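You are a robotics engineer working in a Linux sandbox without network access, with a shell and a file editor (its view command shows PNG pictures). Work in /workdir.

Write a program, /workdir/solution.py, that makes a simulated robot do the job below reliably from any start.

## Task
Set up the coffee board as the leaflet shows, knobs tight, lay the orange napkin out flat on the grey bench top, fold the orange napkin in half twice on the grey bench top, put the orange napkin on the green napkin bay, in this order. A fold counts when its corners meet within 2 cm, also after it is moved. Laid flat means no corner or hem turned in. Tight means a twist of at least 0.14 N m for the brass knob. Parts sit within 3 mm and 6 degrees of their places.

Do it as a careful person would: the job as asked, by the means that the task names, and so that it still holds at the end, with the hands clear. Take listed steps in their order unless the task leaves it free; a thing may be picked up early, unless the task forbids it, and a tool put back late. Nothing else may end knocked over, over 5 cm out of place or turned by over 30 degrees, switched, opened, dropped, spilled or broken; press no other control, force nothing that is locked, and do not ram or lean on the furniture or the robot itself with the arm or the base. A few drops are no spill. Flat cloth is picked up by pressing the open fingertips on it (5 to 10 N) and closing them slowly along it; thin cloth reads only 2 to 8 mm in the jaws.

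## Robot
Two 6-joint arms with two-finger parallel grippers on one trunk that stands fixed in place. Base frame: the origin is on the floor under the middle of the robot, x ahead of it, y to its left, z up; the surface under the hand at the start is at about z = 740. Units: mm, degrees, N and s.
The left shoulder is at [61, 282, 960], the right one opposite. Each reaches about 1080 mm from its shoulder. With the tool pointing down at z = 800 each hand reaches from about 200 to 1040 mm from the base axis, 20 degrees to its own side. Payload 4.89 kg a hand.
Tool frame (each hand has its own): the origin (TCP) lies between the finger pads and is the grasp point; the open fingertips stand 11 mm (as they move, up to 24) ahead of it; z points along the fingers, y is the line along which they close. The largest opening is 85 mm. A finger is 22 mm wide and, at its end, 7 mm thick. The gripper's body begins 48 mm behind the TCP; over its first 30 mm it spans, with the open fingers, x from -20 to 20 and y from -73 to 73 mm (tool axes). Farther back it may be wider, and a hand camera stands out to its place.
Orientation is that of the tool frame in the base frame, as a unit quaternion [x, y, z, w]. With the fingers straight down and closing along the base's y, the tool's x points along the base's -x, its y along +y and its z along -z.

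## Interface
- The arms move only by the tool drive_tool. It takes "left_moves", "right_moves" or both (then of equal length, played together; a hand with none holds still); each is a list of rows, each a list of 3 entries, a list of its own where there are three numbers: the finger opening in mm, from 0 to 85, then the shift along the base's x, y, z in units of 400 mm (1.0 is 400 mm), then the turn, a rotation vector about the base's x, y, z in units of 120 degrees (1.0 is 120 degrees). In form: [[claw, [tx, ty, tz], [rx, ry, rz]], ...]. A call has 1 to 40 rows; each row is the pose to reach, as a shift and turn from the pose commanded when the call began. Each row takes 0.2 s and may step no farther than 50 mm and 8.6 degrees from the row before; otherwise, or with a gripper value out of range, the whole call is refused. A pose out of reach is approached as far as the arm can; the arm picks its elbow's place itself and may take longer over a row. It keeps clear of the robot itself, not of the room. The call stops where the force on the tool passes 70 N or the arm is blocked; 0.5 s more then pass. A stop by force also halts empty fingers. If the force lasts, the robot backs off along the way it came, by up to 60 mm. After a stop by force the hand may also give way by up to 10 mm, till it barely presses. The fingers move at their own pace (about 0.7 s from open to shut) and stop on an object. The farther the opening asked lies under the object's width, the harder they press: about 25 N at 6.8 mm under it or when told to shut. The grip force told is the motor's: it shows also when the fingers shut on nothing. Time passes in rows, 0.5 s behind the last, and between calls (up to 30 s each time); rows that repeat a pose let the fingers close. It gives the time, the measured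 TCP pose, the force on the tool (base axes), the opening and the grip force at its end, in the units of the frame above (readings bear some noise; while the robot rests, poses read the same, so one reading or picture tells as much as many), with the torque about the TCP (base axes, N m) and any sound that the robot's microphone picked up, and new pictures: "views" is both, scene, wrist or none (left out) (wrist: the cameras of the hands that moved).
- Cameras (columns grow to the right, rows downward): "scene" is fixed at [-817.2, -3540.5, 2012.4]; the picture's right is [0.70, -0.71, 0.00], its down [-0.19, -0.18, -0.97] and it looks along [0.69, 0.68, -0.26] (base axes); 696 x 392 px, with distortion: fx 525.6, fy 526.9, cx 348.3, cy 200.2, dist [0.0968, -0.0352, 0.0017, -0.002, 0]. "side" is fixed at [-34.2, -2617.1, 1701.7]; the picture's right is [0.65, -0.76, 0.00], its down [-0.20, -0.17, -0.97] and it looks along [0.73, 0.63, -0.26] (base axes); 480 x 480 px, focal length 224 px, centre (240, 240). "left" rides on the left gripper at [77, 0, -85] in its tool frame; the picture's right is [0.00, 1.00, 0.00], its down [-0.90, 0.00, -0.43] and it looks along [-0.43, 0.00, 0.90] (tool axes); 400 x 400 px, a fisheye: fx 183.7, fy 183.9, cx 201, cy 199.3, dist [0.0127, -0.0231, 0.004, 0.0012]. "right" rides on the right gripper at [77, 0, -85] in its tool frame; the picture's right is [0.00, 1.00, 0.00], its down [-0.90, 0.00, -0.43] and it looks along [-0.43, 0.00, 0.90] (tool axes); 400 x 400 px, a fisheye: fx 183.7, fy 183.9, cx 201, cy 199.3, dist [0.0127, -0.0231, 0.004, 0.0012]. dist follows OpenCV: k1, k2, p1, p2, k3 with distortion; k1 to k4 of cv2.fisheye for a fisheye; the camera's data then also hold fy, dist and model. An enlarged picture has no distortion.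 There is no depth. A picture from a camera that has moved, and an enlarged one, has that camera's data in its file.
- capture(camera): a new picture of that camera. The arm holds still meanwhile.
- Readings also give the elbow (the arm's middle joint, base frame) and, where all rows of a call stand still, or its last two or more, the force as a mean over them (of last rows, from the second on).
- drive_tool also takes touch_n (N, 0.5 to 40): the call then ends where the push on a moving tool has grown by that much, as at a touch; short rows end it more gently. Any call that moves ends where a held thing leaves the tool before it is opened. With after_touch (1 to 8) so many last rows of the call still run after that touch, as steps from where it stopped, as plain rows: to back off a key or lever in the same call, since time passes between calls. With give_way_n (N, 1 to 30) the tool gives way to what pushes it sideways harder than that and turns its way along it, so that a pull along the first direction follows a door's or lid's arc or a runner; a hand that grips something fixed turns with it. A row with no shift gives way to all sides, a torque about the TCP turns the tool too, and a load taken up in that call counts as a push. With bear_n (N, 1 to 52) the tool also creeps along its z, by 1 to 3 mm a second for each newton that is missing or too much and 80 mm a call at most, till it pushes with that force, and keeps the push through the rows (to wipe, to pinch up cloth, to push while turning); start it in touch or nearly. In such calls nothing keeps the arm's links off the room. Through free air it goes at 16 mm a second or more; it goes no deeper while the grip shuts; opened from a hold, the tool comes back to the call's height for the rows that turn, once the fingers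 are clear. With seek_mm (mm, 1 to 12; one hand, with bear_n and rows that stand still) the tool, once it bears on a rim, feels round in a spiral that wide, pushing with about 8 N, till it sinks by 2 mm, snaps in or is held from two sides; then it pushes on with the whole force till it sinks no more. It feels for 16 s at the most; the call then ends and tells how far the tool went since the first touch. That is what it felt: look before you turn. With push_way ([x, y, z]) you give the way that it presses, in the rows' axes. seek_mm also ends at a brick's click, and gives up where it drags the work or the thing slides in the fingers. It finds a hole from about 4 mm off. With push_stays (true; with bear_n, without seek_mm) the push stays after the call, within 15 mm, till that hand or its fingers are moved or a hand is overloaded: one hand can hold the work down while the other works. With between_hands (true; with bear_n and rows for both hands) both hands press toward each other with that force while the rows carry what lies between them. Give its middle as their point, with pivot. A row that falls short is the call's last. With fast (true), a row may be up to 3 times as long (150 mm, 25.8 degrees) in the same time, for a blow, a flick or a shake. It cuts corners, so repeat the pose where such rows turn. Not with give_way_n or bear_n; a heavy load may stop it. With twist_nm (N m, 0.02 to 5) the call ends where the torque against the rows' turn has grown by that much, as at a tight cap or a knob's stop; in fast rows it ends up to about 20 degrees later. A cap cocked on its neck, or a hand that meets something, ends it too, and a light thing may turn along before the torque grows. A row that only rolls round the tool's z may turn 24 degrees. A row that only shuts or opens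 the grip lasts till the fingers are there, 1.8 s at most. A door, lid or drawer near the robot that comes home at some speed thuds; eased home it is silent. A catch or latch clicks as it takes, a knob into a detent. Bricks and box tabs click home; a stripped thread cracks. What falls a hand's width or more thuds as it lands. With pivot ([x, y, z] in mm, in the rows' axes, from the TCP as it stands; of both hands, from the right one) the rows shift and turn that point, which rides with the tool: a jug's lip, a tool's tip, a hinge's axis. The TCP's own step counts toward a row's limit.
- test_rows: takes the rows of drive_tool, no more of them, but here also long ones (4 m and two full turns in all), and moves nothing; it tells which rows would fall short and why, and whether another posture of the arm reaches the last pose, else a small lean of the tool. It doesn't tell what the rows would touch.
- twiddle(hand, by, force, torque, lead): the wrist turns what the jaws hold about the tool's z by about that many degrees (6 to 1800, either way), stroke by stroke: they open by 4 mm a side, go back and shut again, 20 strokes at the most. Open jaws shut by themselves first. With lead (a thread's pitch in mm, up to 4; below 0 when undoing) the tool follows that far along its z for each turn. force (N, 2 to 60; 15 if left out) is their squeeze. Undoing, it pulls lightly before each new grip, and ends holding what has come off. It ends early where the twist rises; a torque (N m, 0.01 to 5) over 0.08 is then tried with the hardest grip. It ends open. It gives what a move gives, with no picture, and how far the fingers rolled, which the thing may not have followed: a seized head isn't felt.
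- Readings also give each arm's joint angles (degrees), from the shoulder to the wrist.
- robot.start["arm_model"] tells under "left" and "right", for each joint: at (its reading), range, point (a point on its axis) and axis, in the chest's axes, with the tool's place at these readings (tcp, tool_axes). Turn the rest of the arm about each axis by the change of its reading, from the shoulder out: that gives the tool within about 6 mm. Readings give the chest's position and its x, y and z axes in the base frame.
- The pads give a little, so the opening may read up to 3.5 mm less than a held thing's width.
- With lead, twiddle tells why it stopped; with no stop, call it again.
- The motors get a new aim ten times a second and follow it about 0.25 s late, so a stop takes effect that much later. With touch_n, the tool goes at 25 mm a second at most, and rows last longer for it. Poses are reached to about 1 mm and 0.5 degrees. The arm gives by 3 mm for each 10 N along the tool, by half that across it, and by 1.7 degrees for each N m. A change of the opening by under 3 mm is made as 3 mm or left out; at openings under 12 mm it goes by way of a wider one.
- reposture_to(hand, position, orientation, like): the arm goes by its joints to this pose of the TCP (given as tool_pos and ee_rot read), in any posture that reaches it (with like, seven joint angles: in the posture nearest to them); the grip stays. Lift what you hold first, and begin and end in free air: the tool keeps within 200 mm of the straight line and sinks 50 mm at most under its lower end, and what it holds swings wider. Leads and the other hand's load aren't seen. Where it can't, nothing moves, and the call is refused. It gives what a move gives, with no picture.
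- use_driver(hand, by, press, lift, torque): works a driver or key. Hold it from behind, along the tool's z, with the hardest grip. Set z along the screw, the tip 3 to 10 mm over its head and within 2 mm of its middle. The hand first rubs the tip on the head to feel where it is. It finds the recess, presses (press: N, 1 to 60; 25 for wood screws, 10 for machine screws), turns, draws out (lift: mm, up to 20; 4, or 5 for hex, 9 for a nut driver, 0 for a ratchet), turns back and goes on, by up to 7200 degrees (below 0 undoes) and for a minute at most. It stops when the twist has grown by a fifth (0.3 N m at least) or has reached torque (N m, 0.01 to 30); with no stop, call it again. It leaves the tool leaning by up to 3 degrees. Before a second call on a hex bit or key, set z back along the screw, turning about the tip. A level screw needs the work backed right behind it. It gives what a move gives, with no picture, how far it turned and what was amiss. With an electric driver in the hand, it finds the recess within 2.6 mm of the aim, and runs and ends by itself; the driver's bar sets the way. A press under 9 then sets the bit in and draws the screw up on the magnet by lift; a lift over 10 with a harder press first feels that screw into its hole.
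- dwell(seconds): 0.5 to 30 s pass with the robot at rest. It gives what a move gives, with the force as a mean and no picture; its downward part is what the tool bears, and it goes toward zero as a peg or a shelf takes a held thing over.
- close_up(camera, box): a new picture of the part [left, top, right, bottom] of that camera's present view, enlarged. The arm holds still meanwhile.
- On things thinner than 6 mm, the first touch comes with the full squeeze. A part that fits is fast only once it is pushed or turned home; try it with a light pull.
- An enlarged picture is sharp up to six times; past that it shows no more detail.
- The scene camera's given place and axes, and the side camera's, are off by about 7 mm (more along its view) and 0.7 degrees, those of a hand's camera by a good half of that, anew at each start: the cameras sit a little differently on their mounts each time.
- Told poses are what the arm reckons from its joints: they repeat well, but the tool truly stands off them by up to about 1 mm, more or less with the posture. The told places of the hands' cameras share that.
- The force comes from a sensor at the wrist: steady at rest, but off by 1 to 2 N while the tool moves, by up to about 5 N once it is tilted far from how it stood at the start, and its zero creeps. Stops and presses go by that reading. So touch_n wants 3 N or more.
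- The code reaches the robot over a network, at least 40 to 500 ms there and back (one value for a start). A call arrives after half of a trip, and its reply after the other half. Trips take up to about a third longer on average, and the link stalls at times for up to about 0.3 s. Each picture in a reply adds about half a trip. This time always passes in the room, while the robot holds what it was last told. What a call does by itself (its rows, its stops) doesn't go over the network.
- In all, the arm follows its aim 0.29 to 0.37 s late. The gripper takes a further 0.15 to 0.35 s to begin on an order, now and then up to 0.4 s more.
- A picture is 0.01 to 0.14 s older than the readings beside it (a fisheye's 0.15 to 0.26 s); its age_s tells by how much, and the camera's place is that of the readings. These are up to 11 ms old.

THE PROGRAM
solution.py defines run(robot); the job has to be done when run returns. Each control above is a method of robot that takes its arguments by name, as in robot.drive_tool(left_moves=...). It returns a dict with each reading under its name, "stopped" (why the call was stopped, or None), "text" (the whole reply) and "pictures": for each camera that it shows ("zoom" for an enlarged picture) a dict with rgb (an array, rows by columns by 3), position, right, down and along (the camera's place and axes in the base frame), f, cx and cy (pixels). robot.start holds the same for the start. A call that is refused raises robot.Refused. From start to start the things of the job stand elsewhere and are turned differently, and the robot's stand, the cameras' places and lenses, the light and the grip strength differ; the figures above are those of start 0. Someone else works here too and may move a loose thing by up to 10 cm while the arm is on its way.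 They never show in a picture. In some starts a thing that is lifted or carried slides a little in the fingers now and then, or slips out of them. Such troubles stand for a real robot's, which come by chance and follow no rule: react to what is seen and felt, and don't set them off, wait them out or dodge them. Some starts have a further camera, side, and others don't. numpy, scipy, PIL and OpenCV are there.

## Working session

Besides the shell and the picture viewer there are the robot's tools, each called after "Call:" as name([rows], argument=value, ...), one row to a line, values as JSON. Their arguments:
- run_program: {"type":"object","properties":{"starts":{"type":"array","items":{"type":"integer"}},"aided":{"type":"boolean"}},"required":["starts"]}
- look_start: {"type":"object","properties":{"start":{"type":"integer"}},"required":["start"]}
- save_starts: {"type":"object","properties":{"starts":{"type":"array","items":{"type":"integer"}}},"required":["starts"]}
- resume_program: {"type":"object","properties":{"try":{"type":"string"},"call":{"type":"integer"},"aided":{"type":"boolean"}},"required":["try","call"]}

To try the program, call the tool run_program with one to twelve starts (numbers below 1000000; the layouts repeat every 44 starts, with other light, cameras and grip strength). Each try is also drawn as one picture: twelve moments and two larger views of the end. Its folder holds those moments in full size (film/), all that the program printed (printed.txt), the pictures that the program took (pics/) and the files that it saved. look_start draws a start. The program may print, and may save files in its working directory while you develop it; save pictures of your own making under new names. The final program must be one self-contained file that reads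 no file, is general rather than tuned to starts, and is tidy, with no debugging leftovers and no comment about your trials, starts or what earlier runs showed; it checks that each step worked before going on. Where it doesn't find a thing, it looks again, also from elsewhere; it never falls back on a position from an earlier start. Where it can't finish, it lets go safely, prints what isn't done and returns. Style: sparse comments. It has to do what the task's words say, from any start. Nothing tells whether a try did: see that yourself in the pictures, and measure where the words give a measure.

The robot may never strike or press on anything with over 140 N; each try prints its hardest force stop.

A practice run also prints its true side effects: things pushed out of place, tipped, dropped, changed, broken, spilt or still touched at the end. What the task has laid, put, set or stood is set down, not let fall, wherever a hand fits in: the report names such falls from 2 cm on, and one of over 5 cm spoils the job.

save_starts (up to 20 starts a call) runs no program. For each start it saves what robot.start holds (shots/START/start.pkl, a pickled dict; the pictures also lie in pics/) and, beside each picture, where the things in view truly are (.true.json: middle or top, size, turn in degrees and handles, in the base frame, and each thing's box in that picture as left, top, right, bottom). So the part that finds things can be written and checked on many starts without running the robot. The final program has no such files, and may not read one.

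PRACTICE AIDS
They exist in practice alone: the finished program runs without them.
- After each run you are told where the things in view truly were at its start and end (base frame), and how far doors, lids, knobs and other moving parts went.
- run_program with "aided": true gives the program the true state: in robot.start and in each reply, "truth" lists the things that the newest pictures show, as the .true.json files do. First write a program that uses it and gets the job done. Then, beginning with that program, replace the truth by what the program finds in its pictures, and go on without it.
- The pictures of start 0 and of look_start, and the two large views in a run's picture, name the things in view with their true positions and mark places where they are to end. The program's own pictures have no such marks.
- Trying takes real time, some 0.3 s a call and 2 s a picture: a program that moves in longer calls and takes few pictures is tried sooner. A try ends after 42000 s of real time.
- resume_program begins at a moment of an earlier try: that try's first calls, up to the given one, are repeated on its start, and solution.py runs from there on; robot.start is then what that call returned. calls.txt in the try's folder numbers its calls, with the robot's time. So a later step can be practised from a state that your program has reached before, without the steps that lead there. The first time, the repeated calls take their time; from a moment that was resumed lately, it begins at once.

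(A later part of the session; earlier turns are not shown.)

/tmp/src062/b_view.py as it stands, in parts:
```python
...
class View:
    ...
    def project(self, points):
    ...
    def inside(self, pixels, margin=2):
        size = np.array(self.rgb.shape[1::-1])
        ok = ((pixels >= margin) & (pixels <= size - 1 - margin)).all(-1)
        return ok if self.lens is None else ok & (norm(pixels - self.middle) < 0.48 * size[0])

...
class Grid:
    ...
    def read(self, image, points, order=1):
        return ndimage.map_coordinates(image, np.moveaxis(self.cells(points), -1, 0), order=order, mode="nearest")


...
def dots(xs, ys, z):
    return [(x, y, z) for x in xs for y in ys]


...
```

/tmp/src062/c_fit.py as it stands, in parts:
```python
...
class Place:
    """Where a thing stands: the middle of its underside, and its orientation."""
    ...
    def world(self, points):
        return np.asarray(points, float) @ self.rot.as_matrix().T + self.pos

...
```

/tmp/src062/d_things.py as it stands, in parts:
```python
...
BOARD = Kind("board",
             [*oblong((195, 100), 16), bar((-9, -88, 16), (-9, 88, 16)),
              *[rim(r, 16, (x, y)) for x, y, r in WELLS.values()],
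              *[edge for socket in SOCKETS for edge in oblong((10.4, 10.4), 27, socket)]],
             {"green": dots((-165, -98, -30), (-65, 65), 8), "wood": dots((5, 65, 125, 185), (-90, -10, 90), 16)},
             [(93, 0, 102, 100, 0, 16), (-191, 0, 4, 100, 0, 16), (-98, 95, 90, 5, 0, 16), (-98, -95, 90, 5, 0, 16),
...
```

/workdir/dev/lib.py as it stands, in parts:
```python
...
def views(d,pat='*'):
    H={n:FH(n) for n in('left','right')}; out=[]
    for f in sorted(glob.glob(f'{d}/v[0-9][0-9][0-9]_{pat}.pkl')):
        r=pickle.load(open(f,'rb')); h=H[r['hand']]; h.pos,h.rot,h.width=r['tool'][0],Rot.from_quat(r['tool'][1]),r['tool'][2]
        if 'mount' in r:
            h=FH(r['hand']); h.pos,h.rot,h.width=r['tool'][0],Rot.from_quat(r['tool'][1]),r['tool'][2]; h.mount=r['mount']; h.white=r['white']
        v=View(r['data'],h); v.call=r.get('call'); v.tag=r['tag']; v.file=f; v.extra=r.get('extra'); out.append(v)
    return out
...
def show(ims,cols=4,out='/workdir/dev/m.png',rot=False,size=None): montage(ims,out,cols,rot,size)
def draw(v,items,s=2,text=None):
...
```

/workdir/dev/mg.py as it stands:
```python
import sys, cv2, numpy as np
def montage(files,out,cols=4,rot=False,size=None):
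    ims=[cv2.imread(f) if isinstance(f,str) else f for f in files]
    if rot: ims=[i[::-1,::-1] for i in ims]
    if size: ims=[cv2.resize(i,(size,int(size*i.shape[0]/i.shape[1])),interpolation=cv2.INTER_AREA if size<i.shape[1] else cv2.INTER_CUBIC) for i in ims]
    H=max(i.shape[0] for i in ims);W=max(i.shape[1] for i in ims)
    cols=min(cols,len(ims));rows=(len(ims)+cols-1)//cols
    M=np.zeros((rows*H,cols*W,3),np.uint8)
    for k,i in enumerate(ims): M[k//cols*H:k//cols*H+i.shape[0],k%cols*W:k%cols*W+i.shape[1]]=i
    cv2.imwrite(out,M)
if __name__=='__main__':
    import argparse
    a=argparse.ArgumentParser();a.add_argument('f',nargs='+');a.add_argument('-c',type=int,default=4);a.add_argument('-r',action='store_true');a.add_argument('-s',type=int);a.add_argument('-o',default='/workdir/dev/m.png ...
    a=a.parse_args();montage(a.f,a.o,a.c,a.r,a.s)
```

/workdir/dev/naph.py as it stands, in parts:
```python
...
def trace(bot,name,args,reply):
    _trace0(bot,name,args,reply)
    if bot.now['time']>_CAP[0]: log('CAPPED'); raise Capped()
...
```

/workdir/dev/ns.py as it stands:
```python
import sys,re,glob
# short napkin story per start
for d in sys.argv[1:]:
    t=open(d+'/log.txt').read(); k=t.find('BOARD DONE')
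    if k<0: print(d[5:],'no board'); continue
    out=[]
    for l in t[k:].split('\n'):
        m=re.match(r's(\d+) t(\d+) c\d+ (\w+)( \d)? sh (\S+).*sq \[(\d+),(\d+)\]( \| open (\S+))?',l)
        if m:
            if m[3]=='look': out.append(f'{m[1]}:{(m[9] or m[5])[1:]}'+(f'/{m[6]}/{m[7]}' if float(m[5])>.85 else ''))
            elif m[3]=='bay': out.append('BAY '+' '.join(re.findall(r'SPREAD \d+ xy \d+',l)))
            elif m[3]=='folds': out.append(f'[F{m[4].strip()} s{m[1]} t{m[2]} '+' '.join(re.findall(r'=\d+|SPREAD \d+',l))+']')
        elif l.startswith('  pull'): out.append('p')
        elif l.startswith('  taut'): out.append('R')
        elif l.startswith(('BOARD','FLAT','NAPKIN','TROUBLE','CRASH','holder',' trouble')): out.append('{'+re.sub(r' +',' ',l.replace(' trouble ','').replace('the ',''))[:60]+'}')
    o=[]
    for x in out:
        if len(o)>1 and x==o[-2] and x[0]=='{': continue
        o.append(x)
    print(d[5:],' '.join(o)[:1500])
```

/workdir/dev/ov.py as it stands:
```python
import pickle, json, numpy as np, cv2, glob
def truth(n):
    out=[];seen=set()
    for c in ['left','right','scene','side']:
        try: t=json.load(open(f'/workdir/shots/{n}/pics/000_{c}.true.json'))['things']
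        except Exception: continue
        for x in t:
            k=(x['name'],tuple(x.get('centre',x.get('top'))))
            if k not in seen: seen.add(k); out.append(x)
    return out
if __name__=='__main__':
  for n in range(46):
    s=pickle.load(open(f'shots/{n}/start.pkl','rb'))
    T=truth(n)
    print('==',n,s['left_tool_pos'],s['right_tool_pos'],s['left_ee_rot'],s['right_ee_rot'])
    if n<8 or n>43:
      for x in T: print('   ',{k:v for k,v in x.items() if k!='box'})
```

View /workdir/dev/m.png

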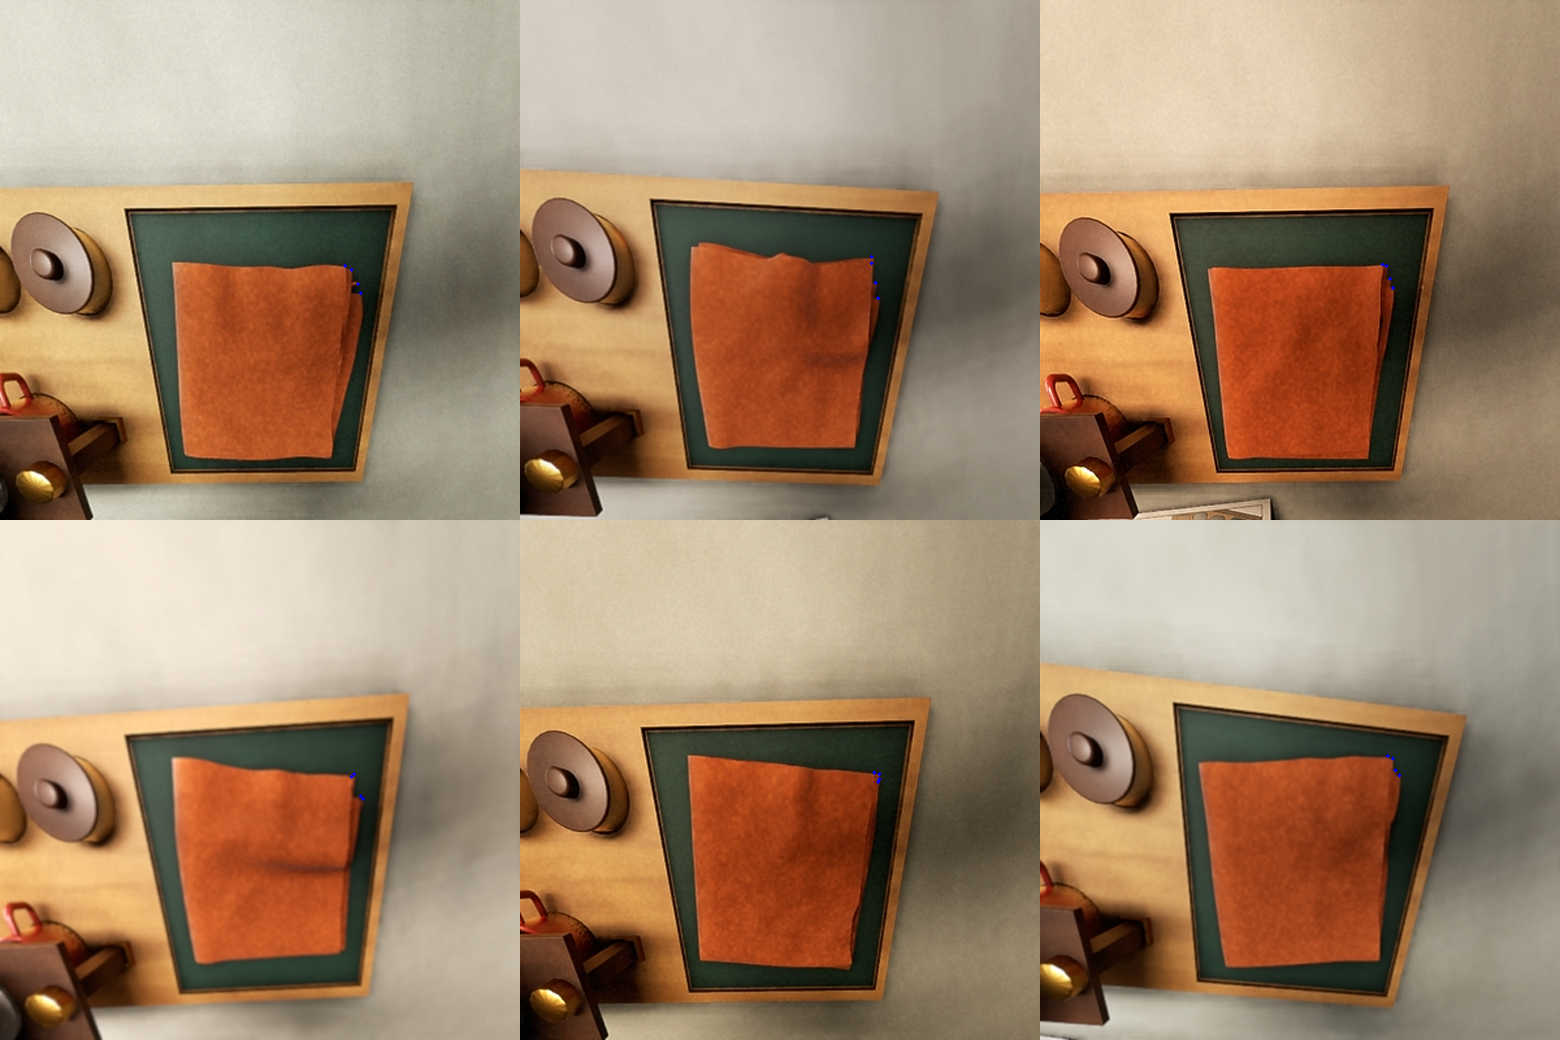

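```bash
cd /workdir && python3 dev/ns.py runs/062_start87 | cut -c1-1500; grep -n "STOP" runs/062_start87/trace.txt | awk -F' ' '$1+0>380' | cut -c1-260 | head -20; grep "BOARD DONE" runs/062_start87/log.txt; grep STATE runs/062_start87/log.txt | cut -c1-900
```

```text
062_start87 {BOARD DONE 976.6 c388} 1:.31 R 3:.43 R 5:.84 p 6:.86/217/118 p 7:.87/216/115 p 8:.85 9:.91/235/102 p 10:.9/242/100 p 11:.93/240/103 12:.99/262/102 {FLAT 1197.8} [F0 s13 t1200 ] [F1 s16 t1275 =9 =8] [F2 s19 t1350 SPREAD 16] BAY SPREAD 21 xy 18 22:.21 24:.24 26:.22 28:.25 30:.25 32:.26 R 34:.3 R 36:.43 R 38:.74 R 40:.87/237/124 p 41:.93/253/126 p 42:.94/252/124 p 43:.95/254/124 44:.98/258/121 p 45:.93/258/117 46:.97/260/118 p 47:.98/262/115 48:.0/261/118 p 49:.98/256/119 50:.99/256/118 p 51:.98/259/119 52:.0/262/118 p 53:.95/259/115 54:.99/261/117 R 56:.95/244/124 p 57:.66 R 59:.94/245/112 p 60:.89/249/114 61:.9/245/117 p 62:.94/251/110 p 63:.95/253/112 64:.96/254/115 p 65:.97/258/111 66:.98/248/127 p 67:.98/254/123 68:.99/257/120 {FLAT 2327.3} [F0 s69 t2329 ] [F1 s72 t2403 =13 =6] {CRASH capped}
383:383 t=972.1 rt=1318 drive_tool {'touch_n': 3.5} left [652.4, 323.7, 818.4] w=13.6 F=[1.3, 0.6, 0.4] STOP:stopped in row 20 (left hand): the force on the tool changed by as much as was asked; the commanded pose now lies on the row's line, as far along as th
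401:401 t=1006.2 rt=1468 drive_tool {'touch_n': 3} left [571.8, 10.0, 1074.9] w=2.4 F=[0.5, -2.0, 0.1] right [572.1, -130.2, 1073.9] w=2.0 F=[0.2, 2.1, -0.3] STOP:stopped in row 4 (right hand): the force on the tool changed by as much as was asked; the command
413:413 t=1037.6 rt=1677 drive_tool {'touch_n': 3} left [572.2, 17.3, 1074.9] w=1.5 F=[0.9, -0.9, -0.3] right [571.9, -138.0, 1074.9] w=2.0 F=[-0.7, 1.8, 0.0] STOP:stopped in row 6 (right hand): the force on the tool changed by as much as was asked; the comman
654:654 t=1643.8 rt=3538 drive_tool {'touch_n': 3} left [572.3, 18.2, 1075.1] w=10.4 F=[0.8, -1.1, -0.1] right [572.1, -137.8, 1074.4] w=6.5 F=[-0.9, 1.4, 0.1] STOP:stopped in row 7 (left hand): the force on the tool changed by as much as was asked; the comman
666:666 t=1687.2 rt=3715 drive_tool {'touch_n': 3} left [571.8, 83.7, 1074.7] w=2.7 F=[0.8, -1.7, -0.5] right [572.5, -204.8, 1075.0] w=2.0 F=[-0.5, 2.0, -0.4] STOP:stopped in row 30 (left hand): the force on the tool changed by as much as was asked; the comma
686:686 t=1738.2 rt=3867 drive_tool {'touch_n': 3} left [572.6, 31.2, 1075.3] w=2.0 F=[1.6, -0.8, -0.2] right [571.9, -152.0, 1074.7] w=2.0 F=[-0.6, 0.9, 0.2] STOP:stopped in row 10 (left hand): the force on the tool changed by as much as was asked; the comman
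698:698 t=1770.0 rt=3971 drive_tool {'touch_n': 3} left [572.2, 31.3, 1075.6] w=2.0 F=[0.4, -1.0, -0.5] right [572.1, -151.9, 1075.0] w=2.0 F=[0.0, 2.0, -0.2] STOP:stopped in row 8 (right hand): the force on the tool changed by as much as was asked; the comman
838:838 t=2091.2 rt=4545 drive_tool {'touch_n': 3} left [572.4, 24.9, 1074.8] w=2.4 F=[1.2, -1.6, 0.0] right [572.6, -145.1, 1074.4] w=2.4 F=[-0.6, 2.0, 0.4] STOP:stopped in row 5 (right hand): the force on the tool changed by as much as was asked; the command
857:857 t=2135.0 rt=4669 drive_tool {'touch_n': 3} left [572.0, 25.1, 1074.2] w=2.4 F=[1.0, -1.9, 0.5] right [572.3, -145.2, 1074.2] w=2.0 F=[-0.8, 1.7, 0.3] STOP:stopped in row 8 (left hand): the force on the tool changed by as much as was asked; the commande
BOARD DONE 976.6 c388
STATE {'things': [('board', [707.65, 359.73, 740.0], -85.18), ('leaflet', [855.07, -36.74, 740.0], -99.29), ('bridge', [763.32, 271.88, 858.0], -85.51), ('filter', [763.72, 271.22, 876.0], -85.26), ('mug', [762.95, 271.55, 748.0], -84.82), ('glass', [662.8, 197.32, 748.0], -85.26), ('dripper', [762.7, 271.35, 856.5], -85.27), ('lid', [652.07, 323.94, 781.39], -85.25), ('milk pot', [657.87, 258.64, 748.0], -85.08), ('sugar pot', [651.78, 322.79, 748.0], -85.37), ('post holder', [837.46, -150.63, 740.0], 120.65), ('knob', [757.84, 328.24, 868.0], -85.22), ('knob', [767.23, 214.22, 868.0], -85.26), ('post', [768.78, 214.8, 748.0], -85.67), ('post', [757.99, 329.18, 748.0], -85.26)], 'fronts': [422.0], 'hands': [([1.171, -0.027, -7.025, 0.369, 0.05, 0.052], [214.9375, 219.7421875, 210.3994140625]), ([-3.092, 1.712, 0.018, -0.421, -0.018, 0.222], [244.0, 233.296875, 213.068359375])]}
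```

```bash
cd /workdir && tail -12 runs/062_start72/log.txt | cut -c1-330; echo; tail -14 runs/062_start83/log.txt | cut -c1-330; ls runs/062_start87/film
```

```text
   stray [ 461. -193.  772.]
   poses [ 776. -514.  772.] [(0.28, 5, -162), (0.4, 70, -90), (0.4, 63, 0)] flipped 0.05 colour 0.85
   poses [ 731. -514.  772.] [(0.19, 7, -15), (0.17, 82, 151), (0.42, 63, 0)] flipped 0.3 colour 1.0
   poses [ 458. -148.  772.] [(0.17, 2, 141), (0.2, 81, -64), (0.2, 61, 62)] flipped 0.1 colour 0.94
   poses [ 461. -193.  772.] [(0.12, 1, 52), (0.21, 82, -64), (0.2, 59, -26)] flipped 0.09 colour 1.0
   stray [ 975. -517.  771.]
   stray [ 921. -514.  772.]
   stray [1089. -511.  775.]
   poses [ 975. -517.  771.] [(0.29, 7, -15), (0.39, 76, 0), (0.19, 40, 74)] flipped 0.04 colour 0.73
   poses [ 921. -514.  772.] [(0.15, 4, 40), (0.39, 70, -90), (0.28, 59, 127)] flipped 0.14 colour 1.0
   poses [1089. -511.  775.] [(0.16, 10, -170), (0.32, 66, 144), (0.17, 52, 131)] flipped 0.09 colour 1.0
TROUBLE Lost('the dripper is not to be found on the bench')

   poses [763.   3. 748.] [(0.18, 11, 134), (0.45, 90, -18), (0.34, 91, 72)] flipped 0.31 colour 0.5
   poses [653. 228. 747.] [(0.16, 5, 154), (0.55, 93, 1), (0.36, 81, -4)] flipped 0.46 colour 0.5
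   poses [710. 239. 751.] [(0.19, 3, 105), (0.39, 91, 179), (0.38, 104, -180)] flipped 0.32 colour 0.5
   check post [705.46  56.75 740.  ] 11.1 0.18 0.69
   stray [1128. -165.  747.]
   stray [1134.  -81.  747.]
   stray [1134.    6.  747.]
   stray [1122.  -57.  760.]
   poses [1128. -165.  747.] [(0.14, 7, -157), (0.59, 89, -91), (0.37, 79, -100)] flipped 0.21 colour 0.6
   poses [1134. -120.  744.] [(0.09, 8, -106), (0.4, 90, -89), (0.41, 89, 91)] flipped 0.28 colour 0.5
   poses [1134.  -81.  747.] [(0.11, 8, 34), (0.56, 94, -87), (0.36, 84, -95)] flipped 0.22 colour 0.5
   poses [1131.  -39.  748.] [(0.07, 0, -155), (0.58, 90, -90), (0.41, 90, -90)] flipped 0.55 colour 0.5
 found post [1144.3   -34.64  733.11] 90 -90 [([707.0, 371.0, 763.0], 90), ([658.0, -120.0, 811.0], 0)]
TROUBLE Lost('neither hand can get at the post')
00_0s.png
01_57s.png
02_113s.png
03_177s.png
04_285s.png
05_553s.png
06_837s.png
07_1090s.png
08_1346s.png
09_1659s.png
10_2045s.png
11_2479s.png
```

```bash
cd /workdir && grep -n -B7 -A6 "trouble" runs/062_start72/log.txt | cut -c1-420 | head -30; echo; grep -n -B8 -A10 "trouble" runs/062_start83/log.txt | cut -c1-380 | head -30; cat src/f_search.py
```

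```text
81- gripped knob 21.6 [ 0.3  -0.06 -0.46] [0.5 0.8 0.8] 29.2
82- held knob 21.6 change [-0.13 -0.49  0.05] [-0.4   0.86  0.  ] 0.83 [err [0.3, -1.5, 0.2] yaw -29.4 truetilt 0]
83- down knob [0.09 0.21 0.15] [0.9 1.  1.1] [err [0.1, -1.8, 0.1] yaw -29.9 truetilt 0]
84-route knob left [1.15 0.  ] [-14.27   0.  ]  [765.98 294.43 874.4 ] 0
85-   check knob [771.11   1.43 740.  ] 1.1 0.81 0.9
86- seen knob [771.11   1.43 740.  ] moved [0.01 1.23 0.  ] [err [0.1, -0.6, 0.0] yaw -29.9 truetilt 0]
87- gripped knob 21.6 [-0.31 -0.23  0.44] [ 0.1 -0.1  0.3] 29.0
88: trouble a move was stopped: stopped in row 3 (left hand): the held thing left the tool; the commanded pose is now the measured one 12.4 [770.6   1.2 796.8] [{'name': 'brass knob', 'centre': [772.0, 9.0, 748.0], 'size': [22.0, 22.0, 17.0], 'yaw': -152.0, 'tilt': 0, 'foot_top_z': [740.0, 757.0]}, {'name': 'brass knob', 'centre': [756.0, -276.0, 748.0], 'size': [22.0, 22.0, 17.0], 'yaw': -86.0, 'tilt': 0, 'foot_top_
89-route knob left [1.15 0.  ] [-14.27   0.  ]  [765.98 294.43 874.4 ] 0
90-   check knob [771.99   8.38 740.  ] 1.1 0.83 0.76
91- seen knob [771.99   8.38 740.  ] moved [0.88 6.95 0.  ] [err [-0.0, -0.6, 0.0] yaw -26.9 truetilt 0]
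92-route knob left [1.15 0.  ] [-14.27   0.  ]  [765.98 294.43 874.4 ] 0
93-   check knob [772.09   8.5  740.  ] 1.1 0.83 0.9
94- seen knob [772.09   8.5  740.  ] moved [0.1  0.12 0.  ] [err [0.1, -0.5, 0.0] yaw -26.9 truetilt 0]
--
125- board [0.33 1.09 0.05] 0.03 0.08 0.67
126-   check knob [767.6 181.1 868. ] -89.2 0.91 0.5
127- after knob [-0.24  0.54  0.  ] 0.0 [err [-0.2, 0.6, 0.0] yaw -58.2 truetilt 0]
128-route dripper left [60.  0.] [0.73 0.  ]  [766.71 236.93 856.5 ] 0
129-   check dripper [500.47 269.12 740.  ] 0.0 0.9 0.66
130- seen dripper [500.47 269.12 740.  ] moved [ 0.14 -0.17  0.  ] [err [0.5, 0.1, 0.0] yaw 85.0 truetilt 0]
131- gripped dripper 72.4 [ 0.73 -0.52  0.38] [-0.7  0.   3.3] 19.7
132: trouble a move was stopped: stopped in row 4 (left hand): the held thing left the tool; the commanded pose is now the measured one 66.0 [527.3 265.7 956.6] [{'name': 'coffee dripper', 'centre': [-6045.0, -3426.0, -59981.0], 'size': [73.0, 73.0, 62.0], 'yaw': -162.0, 'tilt': 51, 'foot_top_z': [-60040.0, -59921.0]}]
133-refind dripper
134-   stray [414.  74. 772.]
135-   stray [459. 104. 772.]
136-   stray [576. 158. 775.]
137-   stray [579. 203. 772.]
138-   poses [414.  74. 772.] [(0.2, 4, 1), (0.34, 87, -45), (0.21, 61, 22)] flipped 0.07 colour 1.0

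19-   check knob [ 749.84 -137.8   740.  ] 0.0 0.74 1.0
20-   check post [ 658.49 -119.61  746.  ] 75.7 0.73 0.67
21-   check post [671.32 -65.66 746.  ] 75.3 0.74 0.17
22-missing []
23-route post left [75.28 -0.12] [-0.49  0.  ]  [756.59 391.65 748.  ] 0
24-   check post [672.39 -65.25 746.  ] 75.5 0.83 0.59
25- seen post [672.39 -65.25 746.  ] moved [1.07 0.41 0.  ] [err [0.4, 0.7, 0.0] yaw 0.5 truetilt 0]
26- gripped post 14.0 [ 0.31 -0.23 -0.41] [-0.2 -0.4 -0.9] 13.2
27: trouble a move was stopped: stopped in row 13 (left hand): the held thing left the tool; the commanded pose is now the measured one 6.6 [755.9 391.7 902.5] [{'name': 'stand post', 'centre': [707.0, 371.0, 763.0], 'size': [14.0, 14.0, 130.0], 'yaw': 89.0, 'tilt': 90, 'foot_top_z': [756.0, 770.0]}, {'name': 'stand post', 'centre': [658.0, -120.0, 811.0], 'size': [14.0, 14.0, 
28-refind post
29-   check post holder [665.38 -92.8  740.  ] 75.3 0.72 0.89
30-   check post [666.38 -72.03 746.  ] 40.7 0.15 0.45
31-   check post [846.89 195.16 740.  ] -0.5 0.23 0.63
32-   check post [676.8   69.39 740.  ] 0.8 0.11 0.52
33-   check post [846.69 199.65 740.  ] 21.6 0.24 0.67
34-   stray [578.  54. 747.]
35-   stray [605.  54. 760.]
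36-   stray [650.  81. 805.]
37-   stray [770.  39. 760.]
# ---------------------------------------------------------------- finding what has fallen or been moved

def sphere(kind, middle):
    """Points that take in a thing with this middle, however it lies."""
    reach = np.hypot(norm(kind.points[:, :2]).max(), kind.height / 2) * 1.3 + 8
    return np.r_[ring(middle, reach), ring(middle + 0.6 * reach * UP, 0.8 * reach)]


def refit(kind, views, place, shift=(0, 0, 0), turn=(0, 0, 0)):
    """Fits the thing in all its freedoms, after nudging it about its middle; gives its support and place."""
    centre = Place(kind.middle(place), heading(place.axis))
    start = centre * Place(shift, Rot.from_rotvec(turn, degrees=True)) * centre.inverse() * place
    reaches = np.minimum((4, 2.5, 1.5, 1), max(kind.radius, kind.height / 2) / 5)
    place = fit(kind.edges, start, views, doubt(kind, 3, 5, 3, 5), reaches, Place(kind.middle(start), start.rot))
    singly = [fit(kind.edges, place, [view], doubt(kind, 0.5, 0.5, 0.5, 0.5), (1, 0.5)) for view in views]
    score = np.mean([support(kind.edges, own, view) for own, view in zip(singly, views)])
    for own, view in zip(singly, views) if kind.upright.mark else ():
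        radius, z = kind.upright.mark
        if unit(own.local(view.eye) - z * UP)[2] * np.sign(z - 1) > 0.25:
            marked = match(view, own.world(rim(radius, z)(1e4 * UP)), 0.7)[2].mean()
            score += 0.5 / len(views) * (marked - 0.55) * (score > 0.5)
    return score, place


def any_pose(kind, views, middle):
    """How a thing lies that has its middle near this point, and how well the views bear that out."""
    def best(pairs):
        return max(pairs, key=lambda pair: pair[0])

    corners = np.clip(views[0].lift(views[0].project(sphere(kind, middle)), BENCH), middle - 300, middle + 300)
    chart = Chart(views[0], Grid(corners.min(0) - 20, corners.max(0) + 20, 1.0))
    found, steps = [], np.r_[np.eye(3), -np.eye(3)]
    for lean in kind.upright.leans:
        region, sectors = Grid.around(middle, 18 + kind.height / 3, 1.5), range(0, 360 if lean % 180 else 1, 20)
        pair = best(refit(kind, views, chart.search(kind, region, yaws=yaw + np.array([0, 6.7, 13.3]), lean=lean)[0][1]) for yaw in sectors)
        for size in np.array([0.5, 0.25]) * min(kind.radius, 25):
            pair = best([pair] + [refit(kind, views, pair[1], size * step) for step in steps])
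            turns = *(min(12, 700 / kind.height) * steps), (0, 180 * (lean > 0), 0), (0, 0, 90), (0, 0, -90)
            pair = best([pair] + [refit(kind, views, pair[1], turn=turn) for turn in turns])
        found.append(pair)
    log('   poses', middle.round(), [(round(float(s), 2), round(p.lean), round(heading(p.axis))) for s, p in found], 'flipped', round(refit(kind, views, best(found)[1], turn=(0, 180, 0))[0], 2), 'colour', colouring(kind, best(found)[1], views[0]))  #dev
    return best(found)


def examine(scene, hand, kind, middle):
    """How a thing lies near this point, after a look at both its ends; None if it is not there."""
    views = [close_up(hand, sphere(kind, middle))]
    score, place = any_pose(kind, views, middle)
    keep('first', views[0], (place.pos, place.rot.as_quat(), kind.name))  #dev
    if score < 0.55 or colouring(kind, place, views[0]) < 0.25:
        return None
    middle, above, turn = kind.middle(place), hand.pos, hand.turn
    for yaw in heading(place.axis) + np.array([0, 180]):
        pos = within_reach(hand, at(middle - 70 * way(yaw), max(860, middle[2] + kind.height / 2 + 45)), (yaw, 0))
        pos += max(scene.headroom(body(hand, pos, (yaw, 0), 85)), 0) * UP
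        travel(scene, hand, within_reach(hand, pos, (yaw, 0)), (yaw, 0), 85)
        view = close_up(hand, sphere(kind, middle))
        views += [view] * int(view.shows(kind.hull(place)).mean() > 0.7)
    score, place = any_pose(kind, views, middle)
    [keep('end', view, (place.pos, place.rot.as_quat(), kind.name)) for view in views[1:]]  #dev
    if score > 0.55 and not scene.inside(kind.middle(place)):
        return place
    travel(scene, hand, above, turn, 85)
    return None


def strays(scene, hand, kind, spot):
    """Points round a spot at which a fallen thing may lie: first on the bare bench, then on the low things too."""
    view, grid, middles = close_up(hand, ring(spot, 205)), Grid.around(spot, 300, 2.0), []
    keep('strays', view)  #dev
    points = grid.points(BENCH)
    bench = (np.abs(points - scene.centre)[..., :2] < (370, 680)).all(-1)
    whole = Chart(view, grid, bench & view.shows(points))

    def likely(chart, centre, reach):
        found = [pair for lean in kind.upright.leans for pair in chart.search(kind, Grid.around(centre, reach, 3.0), lean=lean)]
        return [kind.middle(place) for score, place in sorted(found, key=lambda pair: -pair[0]) if score > 0.2]

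    for skip in ((), [thing for thing in scene.things if thing.kind.height < 30]):
        most = len(middles) + 2
        for rough in likely(Chart(view, grid, bench & scene.open_to(view, points, skip)), spot, 220)[:5]:
            for middle in likely(whole, rough, 45)[:1] + [rough] if len(middles) < most else ():
                if all(norm(middle - other) > 25 for other in middles) and not scene.inside(middle):
                    middles.append(middle)
                    log('   stray', middles[-1].round())  #dev
    return middles


def search(scene, kind, near):
    """The place of a thing that may stand or lie anywhere on the bench, or None."""
    known = list(scene.things)
    spots = sorted(scene.centre + dots((-190, 150), (-480, -160, 160, 480), 0), key=lambda spot: norm(spot - near))
    for spot in [at(near, BENCH)] + spots:
        hand = scene.bot.left if spot[1] > 60 else scene.bot.right
        look_over(scene, hand, spot)
        scene.scan(hand, [kind])
        standing, scene.things = [thing.place for thing in scene.things[len(known):]], list(known)
        if standing and kind is not KNOB:
            return standing[0]
        for middle in map(kind.middle, standing) if standing else strays(scene, hand, kind.fallen, spot):
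            place = examine(scene, hand, kind.fallen, middle)
            if place is not None:
                return place
    return None


def refind(scene, thing, riders=()):
    """Searches for a thing that is no longer where it was; the riders will have gone with it."""
    log('refind', thing.kind.name)  #dev
    kind, known = thing.kind.upright, scene.things
    if kind is POST:
        follow_holder(scene)
    scene.things = [other for other in known if other not in (thing, *riders)]
    try:
        place = search(scene, kind, thing.place.pos)
    finally:
        scene.things = known
    if place is None:
        raise Lost(f"the {kind.name} is not to be found on the bench")
    log(' found', kind.name, kind.middle(place), round(place.lean), round(heading(place.axis)), [(x['centre'], x['tilt']) for x in true(scene.bot, {v: k for k, v in _NM.items()}[kind.name])])  #dev
    if place.lean < 8:
        foot = kind.middle(place) - kind.height / 2 * UP
        thing.kind, thing.place = kind, Place(at(foot, foot[2] if foot[2] > BENCH + 3 else BENCH), place.yaw)
    else:
        thing.kind, thing.place = kind if kind is POST else kind.fallen, place


def follow_holder(scene):
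    """Looks whether the post holder has been moved, and with it the posts that stand in it."""
    holder, hand = scene.one(HOLDER), scene.bot.right
    before = holder.place
    posts = [post for post in scene.all(POST) if norm(before.local(post.place.pos)) < 35 and post.place.lean < 8]
    look_over(scene, hand, before.pos - [60, 0, 0])
    place = pinpoint(hand, HOLDER, before, 12, True)
    if place is None:
        refind(scene, holder, posts)
    else:
        holder.place = place
    holder.place = Place(holder.place.pos, before.yaw + wrap(holder.place.yaw - before.yaw, 180))
    for post in posts:
        post.place = holder.place * before.inverse() * post.place
```

```bash
cd /workdir && python3 - <<'E'
import re
for l in open('runs/062_start87/trace.txt'):
    n=int(l.split()[0])
    if n<388 or n>600: continue
    for m in re.finditer(r'(left|right) (\[.*?\]) w=(\S+) F=(\[.*?\])',l):
        F=eval(m[4]); p=eval(m[2])
        if abs(F[0])>4 or abs(F[1])>4: print(n,l.split()[1],m[1],p,m[3],F, 'bear' in l)
    if 'sound' in l and "'sound: none" not in l: print(n, re.findall(r"'sound[^']*'",l))
E
grep "^s2[01]\|bay" runs/062_start87/log.txt | cut -c1-200; python3 dev/mg.py runs/062_start87/s01_look.png runs/062_start87/s02_round.png runs/062_start87/s03_look.png runs/062_start87/s21_bay.png -c 4 -s 380
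```

```text
534 t=1319.1 left [411.7, -46.9, 735.9] 78.4 [-2.5, 5.1, 2.1] False
535 t=1323.8 left [404.4, -18.1, 756.7] 2.4 [-1.7, -7.4, 4.7] False
535 t=1323.8 right [404.4, -135.4, 756.8] 2.0 [-0.8, 8.3, 2.0] False
536 t=1327.1 left [410.3, -18.9, 884.1] 2.0 [-0.6, -9.2, 1.4] False
536 t=1327.1 right [410.5, -135.6, 883.7] 2.0 [-1.3, 10.2, -0.3] False
537 t=1329.9 left [522.9, -10.8, 854.3] 2.0 [-1.4, -12.9, 1.2] False
537 t=1329.9 right [525.1, -129.1, 854.5] 2.0 [-0.9, 14.5, 0.6] False
540 t=1333.6 left [601.5, -13.1, 771.3] 2.4 [-3.0, -15.7, 2.9] False
540 t=1333.6 right [595.9, -131.9, 771.6] 2.0 [-0.1, 17.0, 0.0] False
s20 t1370 c555 lined sh 0.26 size [141,138] yaw -1 at [521,-31] sq [131,102] | open 0.27 SPREAD 16 xy 10 [[1,2,1],[2,4,4],[-2,0,4],[-1,-6,15]][454,37] top 15
s21 t1426 c572 bay sh 0.26 size [144,164] yaw 7 at [691,462] sq [133,98] | open 0.24 SPREAD 21 xy 18 [[4,7,13],[3,4,18],[-3,-1,13],[-3,-10,24]][641,518] top 36
  bay [-5.2 -7.7 -8. ] True
```

View /workdir/dev/m.png

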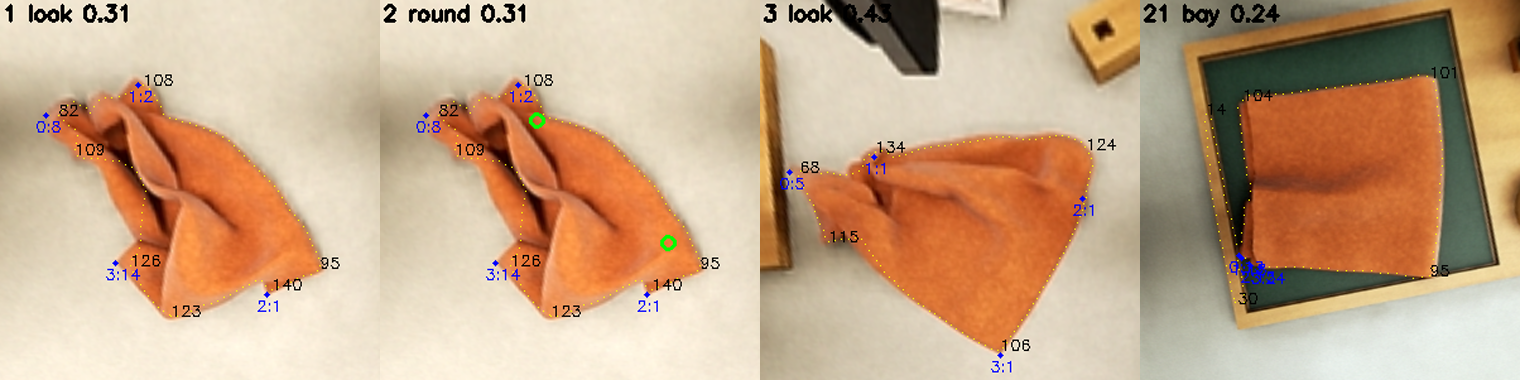

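```bash
cd /workdir && ls runs/062_start87 | grep -v "^v\|^s[0-9]" ; ls runs/062_start87/pics | tail -5; ls runs/062_start87/pics | wc -l; cat > dev/t21.py <<'E'
exec(open('/workdir/dev/lib.py').read())
pl=Place([707.65, 359.73, 740.0], -85.18); ims=[]
for v in views('runs/062_start87','sheet_*'):
    if v.call>575 or v.hand.name!='left': continue
    px=v.project(pl.world(dots((150,200),(-100,100),16)))
    if v.inside(px).any(): ims.append(draw(v,[(BOARD.edges,pl)],1,f'{v.call} {v.tag}'))
print(len(ims)); show(ims[-10:],5,size=300)
E
python3 dev/t21.py; sed -n 556,572p runs/062_start87/trace.txt | cut -c1-170
```

```text
calls.txt
film
film.png
log.txt
pics
printed.txt
solution.py
trace.txt
988_zoom.png
994_zoom.json
994_zoom.png
995_zoom.json
995_zoom.png
496
13
556 t=1374.2 rt=2527 drive_tool {} right [430.2, -469.5, 1009.6] w=85.2 F=[0.1, 0.6, 0.2]  []
557 t=1377.0 rt=2529 drive_tool {} left [510.4, -32.5, 839.6] w=80.1 F=[1.5, 1.0, 0.4]  []
558 t=1379.0 rt=2533 drive_tool {} left [510.4, -32.8, 756.2] w=80.1 F=[0.9, 0.5, 0.4]  []
559 t=1382.0 rt=2548 drive_tool {'bear_n': 4} left [460.1, -33.1, 755.3] w=80.4 F=[3.0, 0.8, 4.4]  []
560 t=1383.7 rt=2552 drive_tool {} left [458.7, -32.8, 813.9] w=80.1 F=[0.7, 0.3, -0.7]  []
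561 t=1387.9 rt=2555 drive_tool {} left [429.1, 105.3, 899.9] w=80.1 F=[0.8, 0.5, 0.3]  []
562 t=1391.1 rt=2558 drive_tool {} left [412.2, 49.4, 829.6] w=80.1 F=[-1.8, 3.3, 1.4]  []
563 t=1394.3 rt=2560 drive_tool {} left [411.7, -3.7, 735.7] w=80.1 F=[-1.5, 2.3, 1.6]  []
564 t=1398.3 rt=2577 drive_tool {} left [404.2, 27.7, 756.9] w=4.8 F=[-1.1, 1.5, 3.8]  []
565 t=1403.5 rt=2608 drive_tool {} left [514.2, -77.7, 1005.6] w=3.6 F=[-1.0, 1.7, 0.3]  []
566 t=1409.9 rt=2643 drive_tool {} left [756.7, 396.2, 951.9] w=3.6 F=[-0.5, 2.0, 1.1]  []
567 t=1414.7 rt=2670 drive_tool {} left [650.3, 502.4, 778.4] w=3.6 F=[-1.4, 2.0, 2.3]  []
568 t=1416.3 rt=2679 drive_tool {} left [650.4, 502.2, 785.3] w=19.6 F=[-1.4, 1.7, 0.7]  []
569 t=1418.1 rt=2687 drive_tool {} left [647.0, 541.8, 815.2] w=19.6 F=[-1.1, 2.1, 1.6]  []
570 t=1424.5 rt=2693 drive_tool {} left [647.6, 542.2, 960.6] w=19.6 F=[1.0, 1.1, -0.7]  []
571 t=1426.8 rt=2695 drive_tool {} left [759.4, 457.1, 999.4] w=85.2 F=[1.7, 0.8, -0.5]  []
572 t=1426.8 rt=2696 close_up {'camera': 'left', 'box': [123, 26, 277, 180]}  
```

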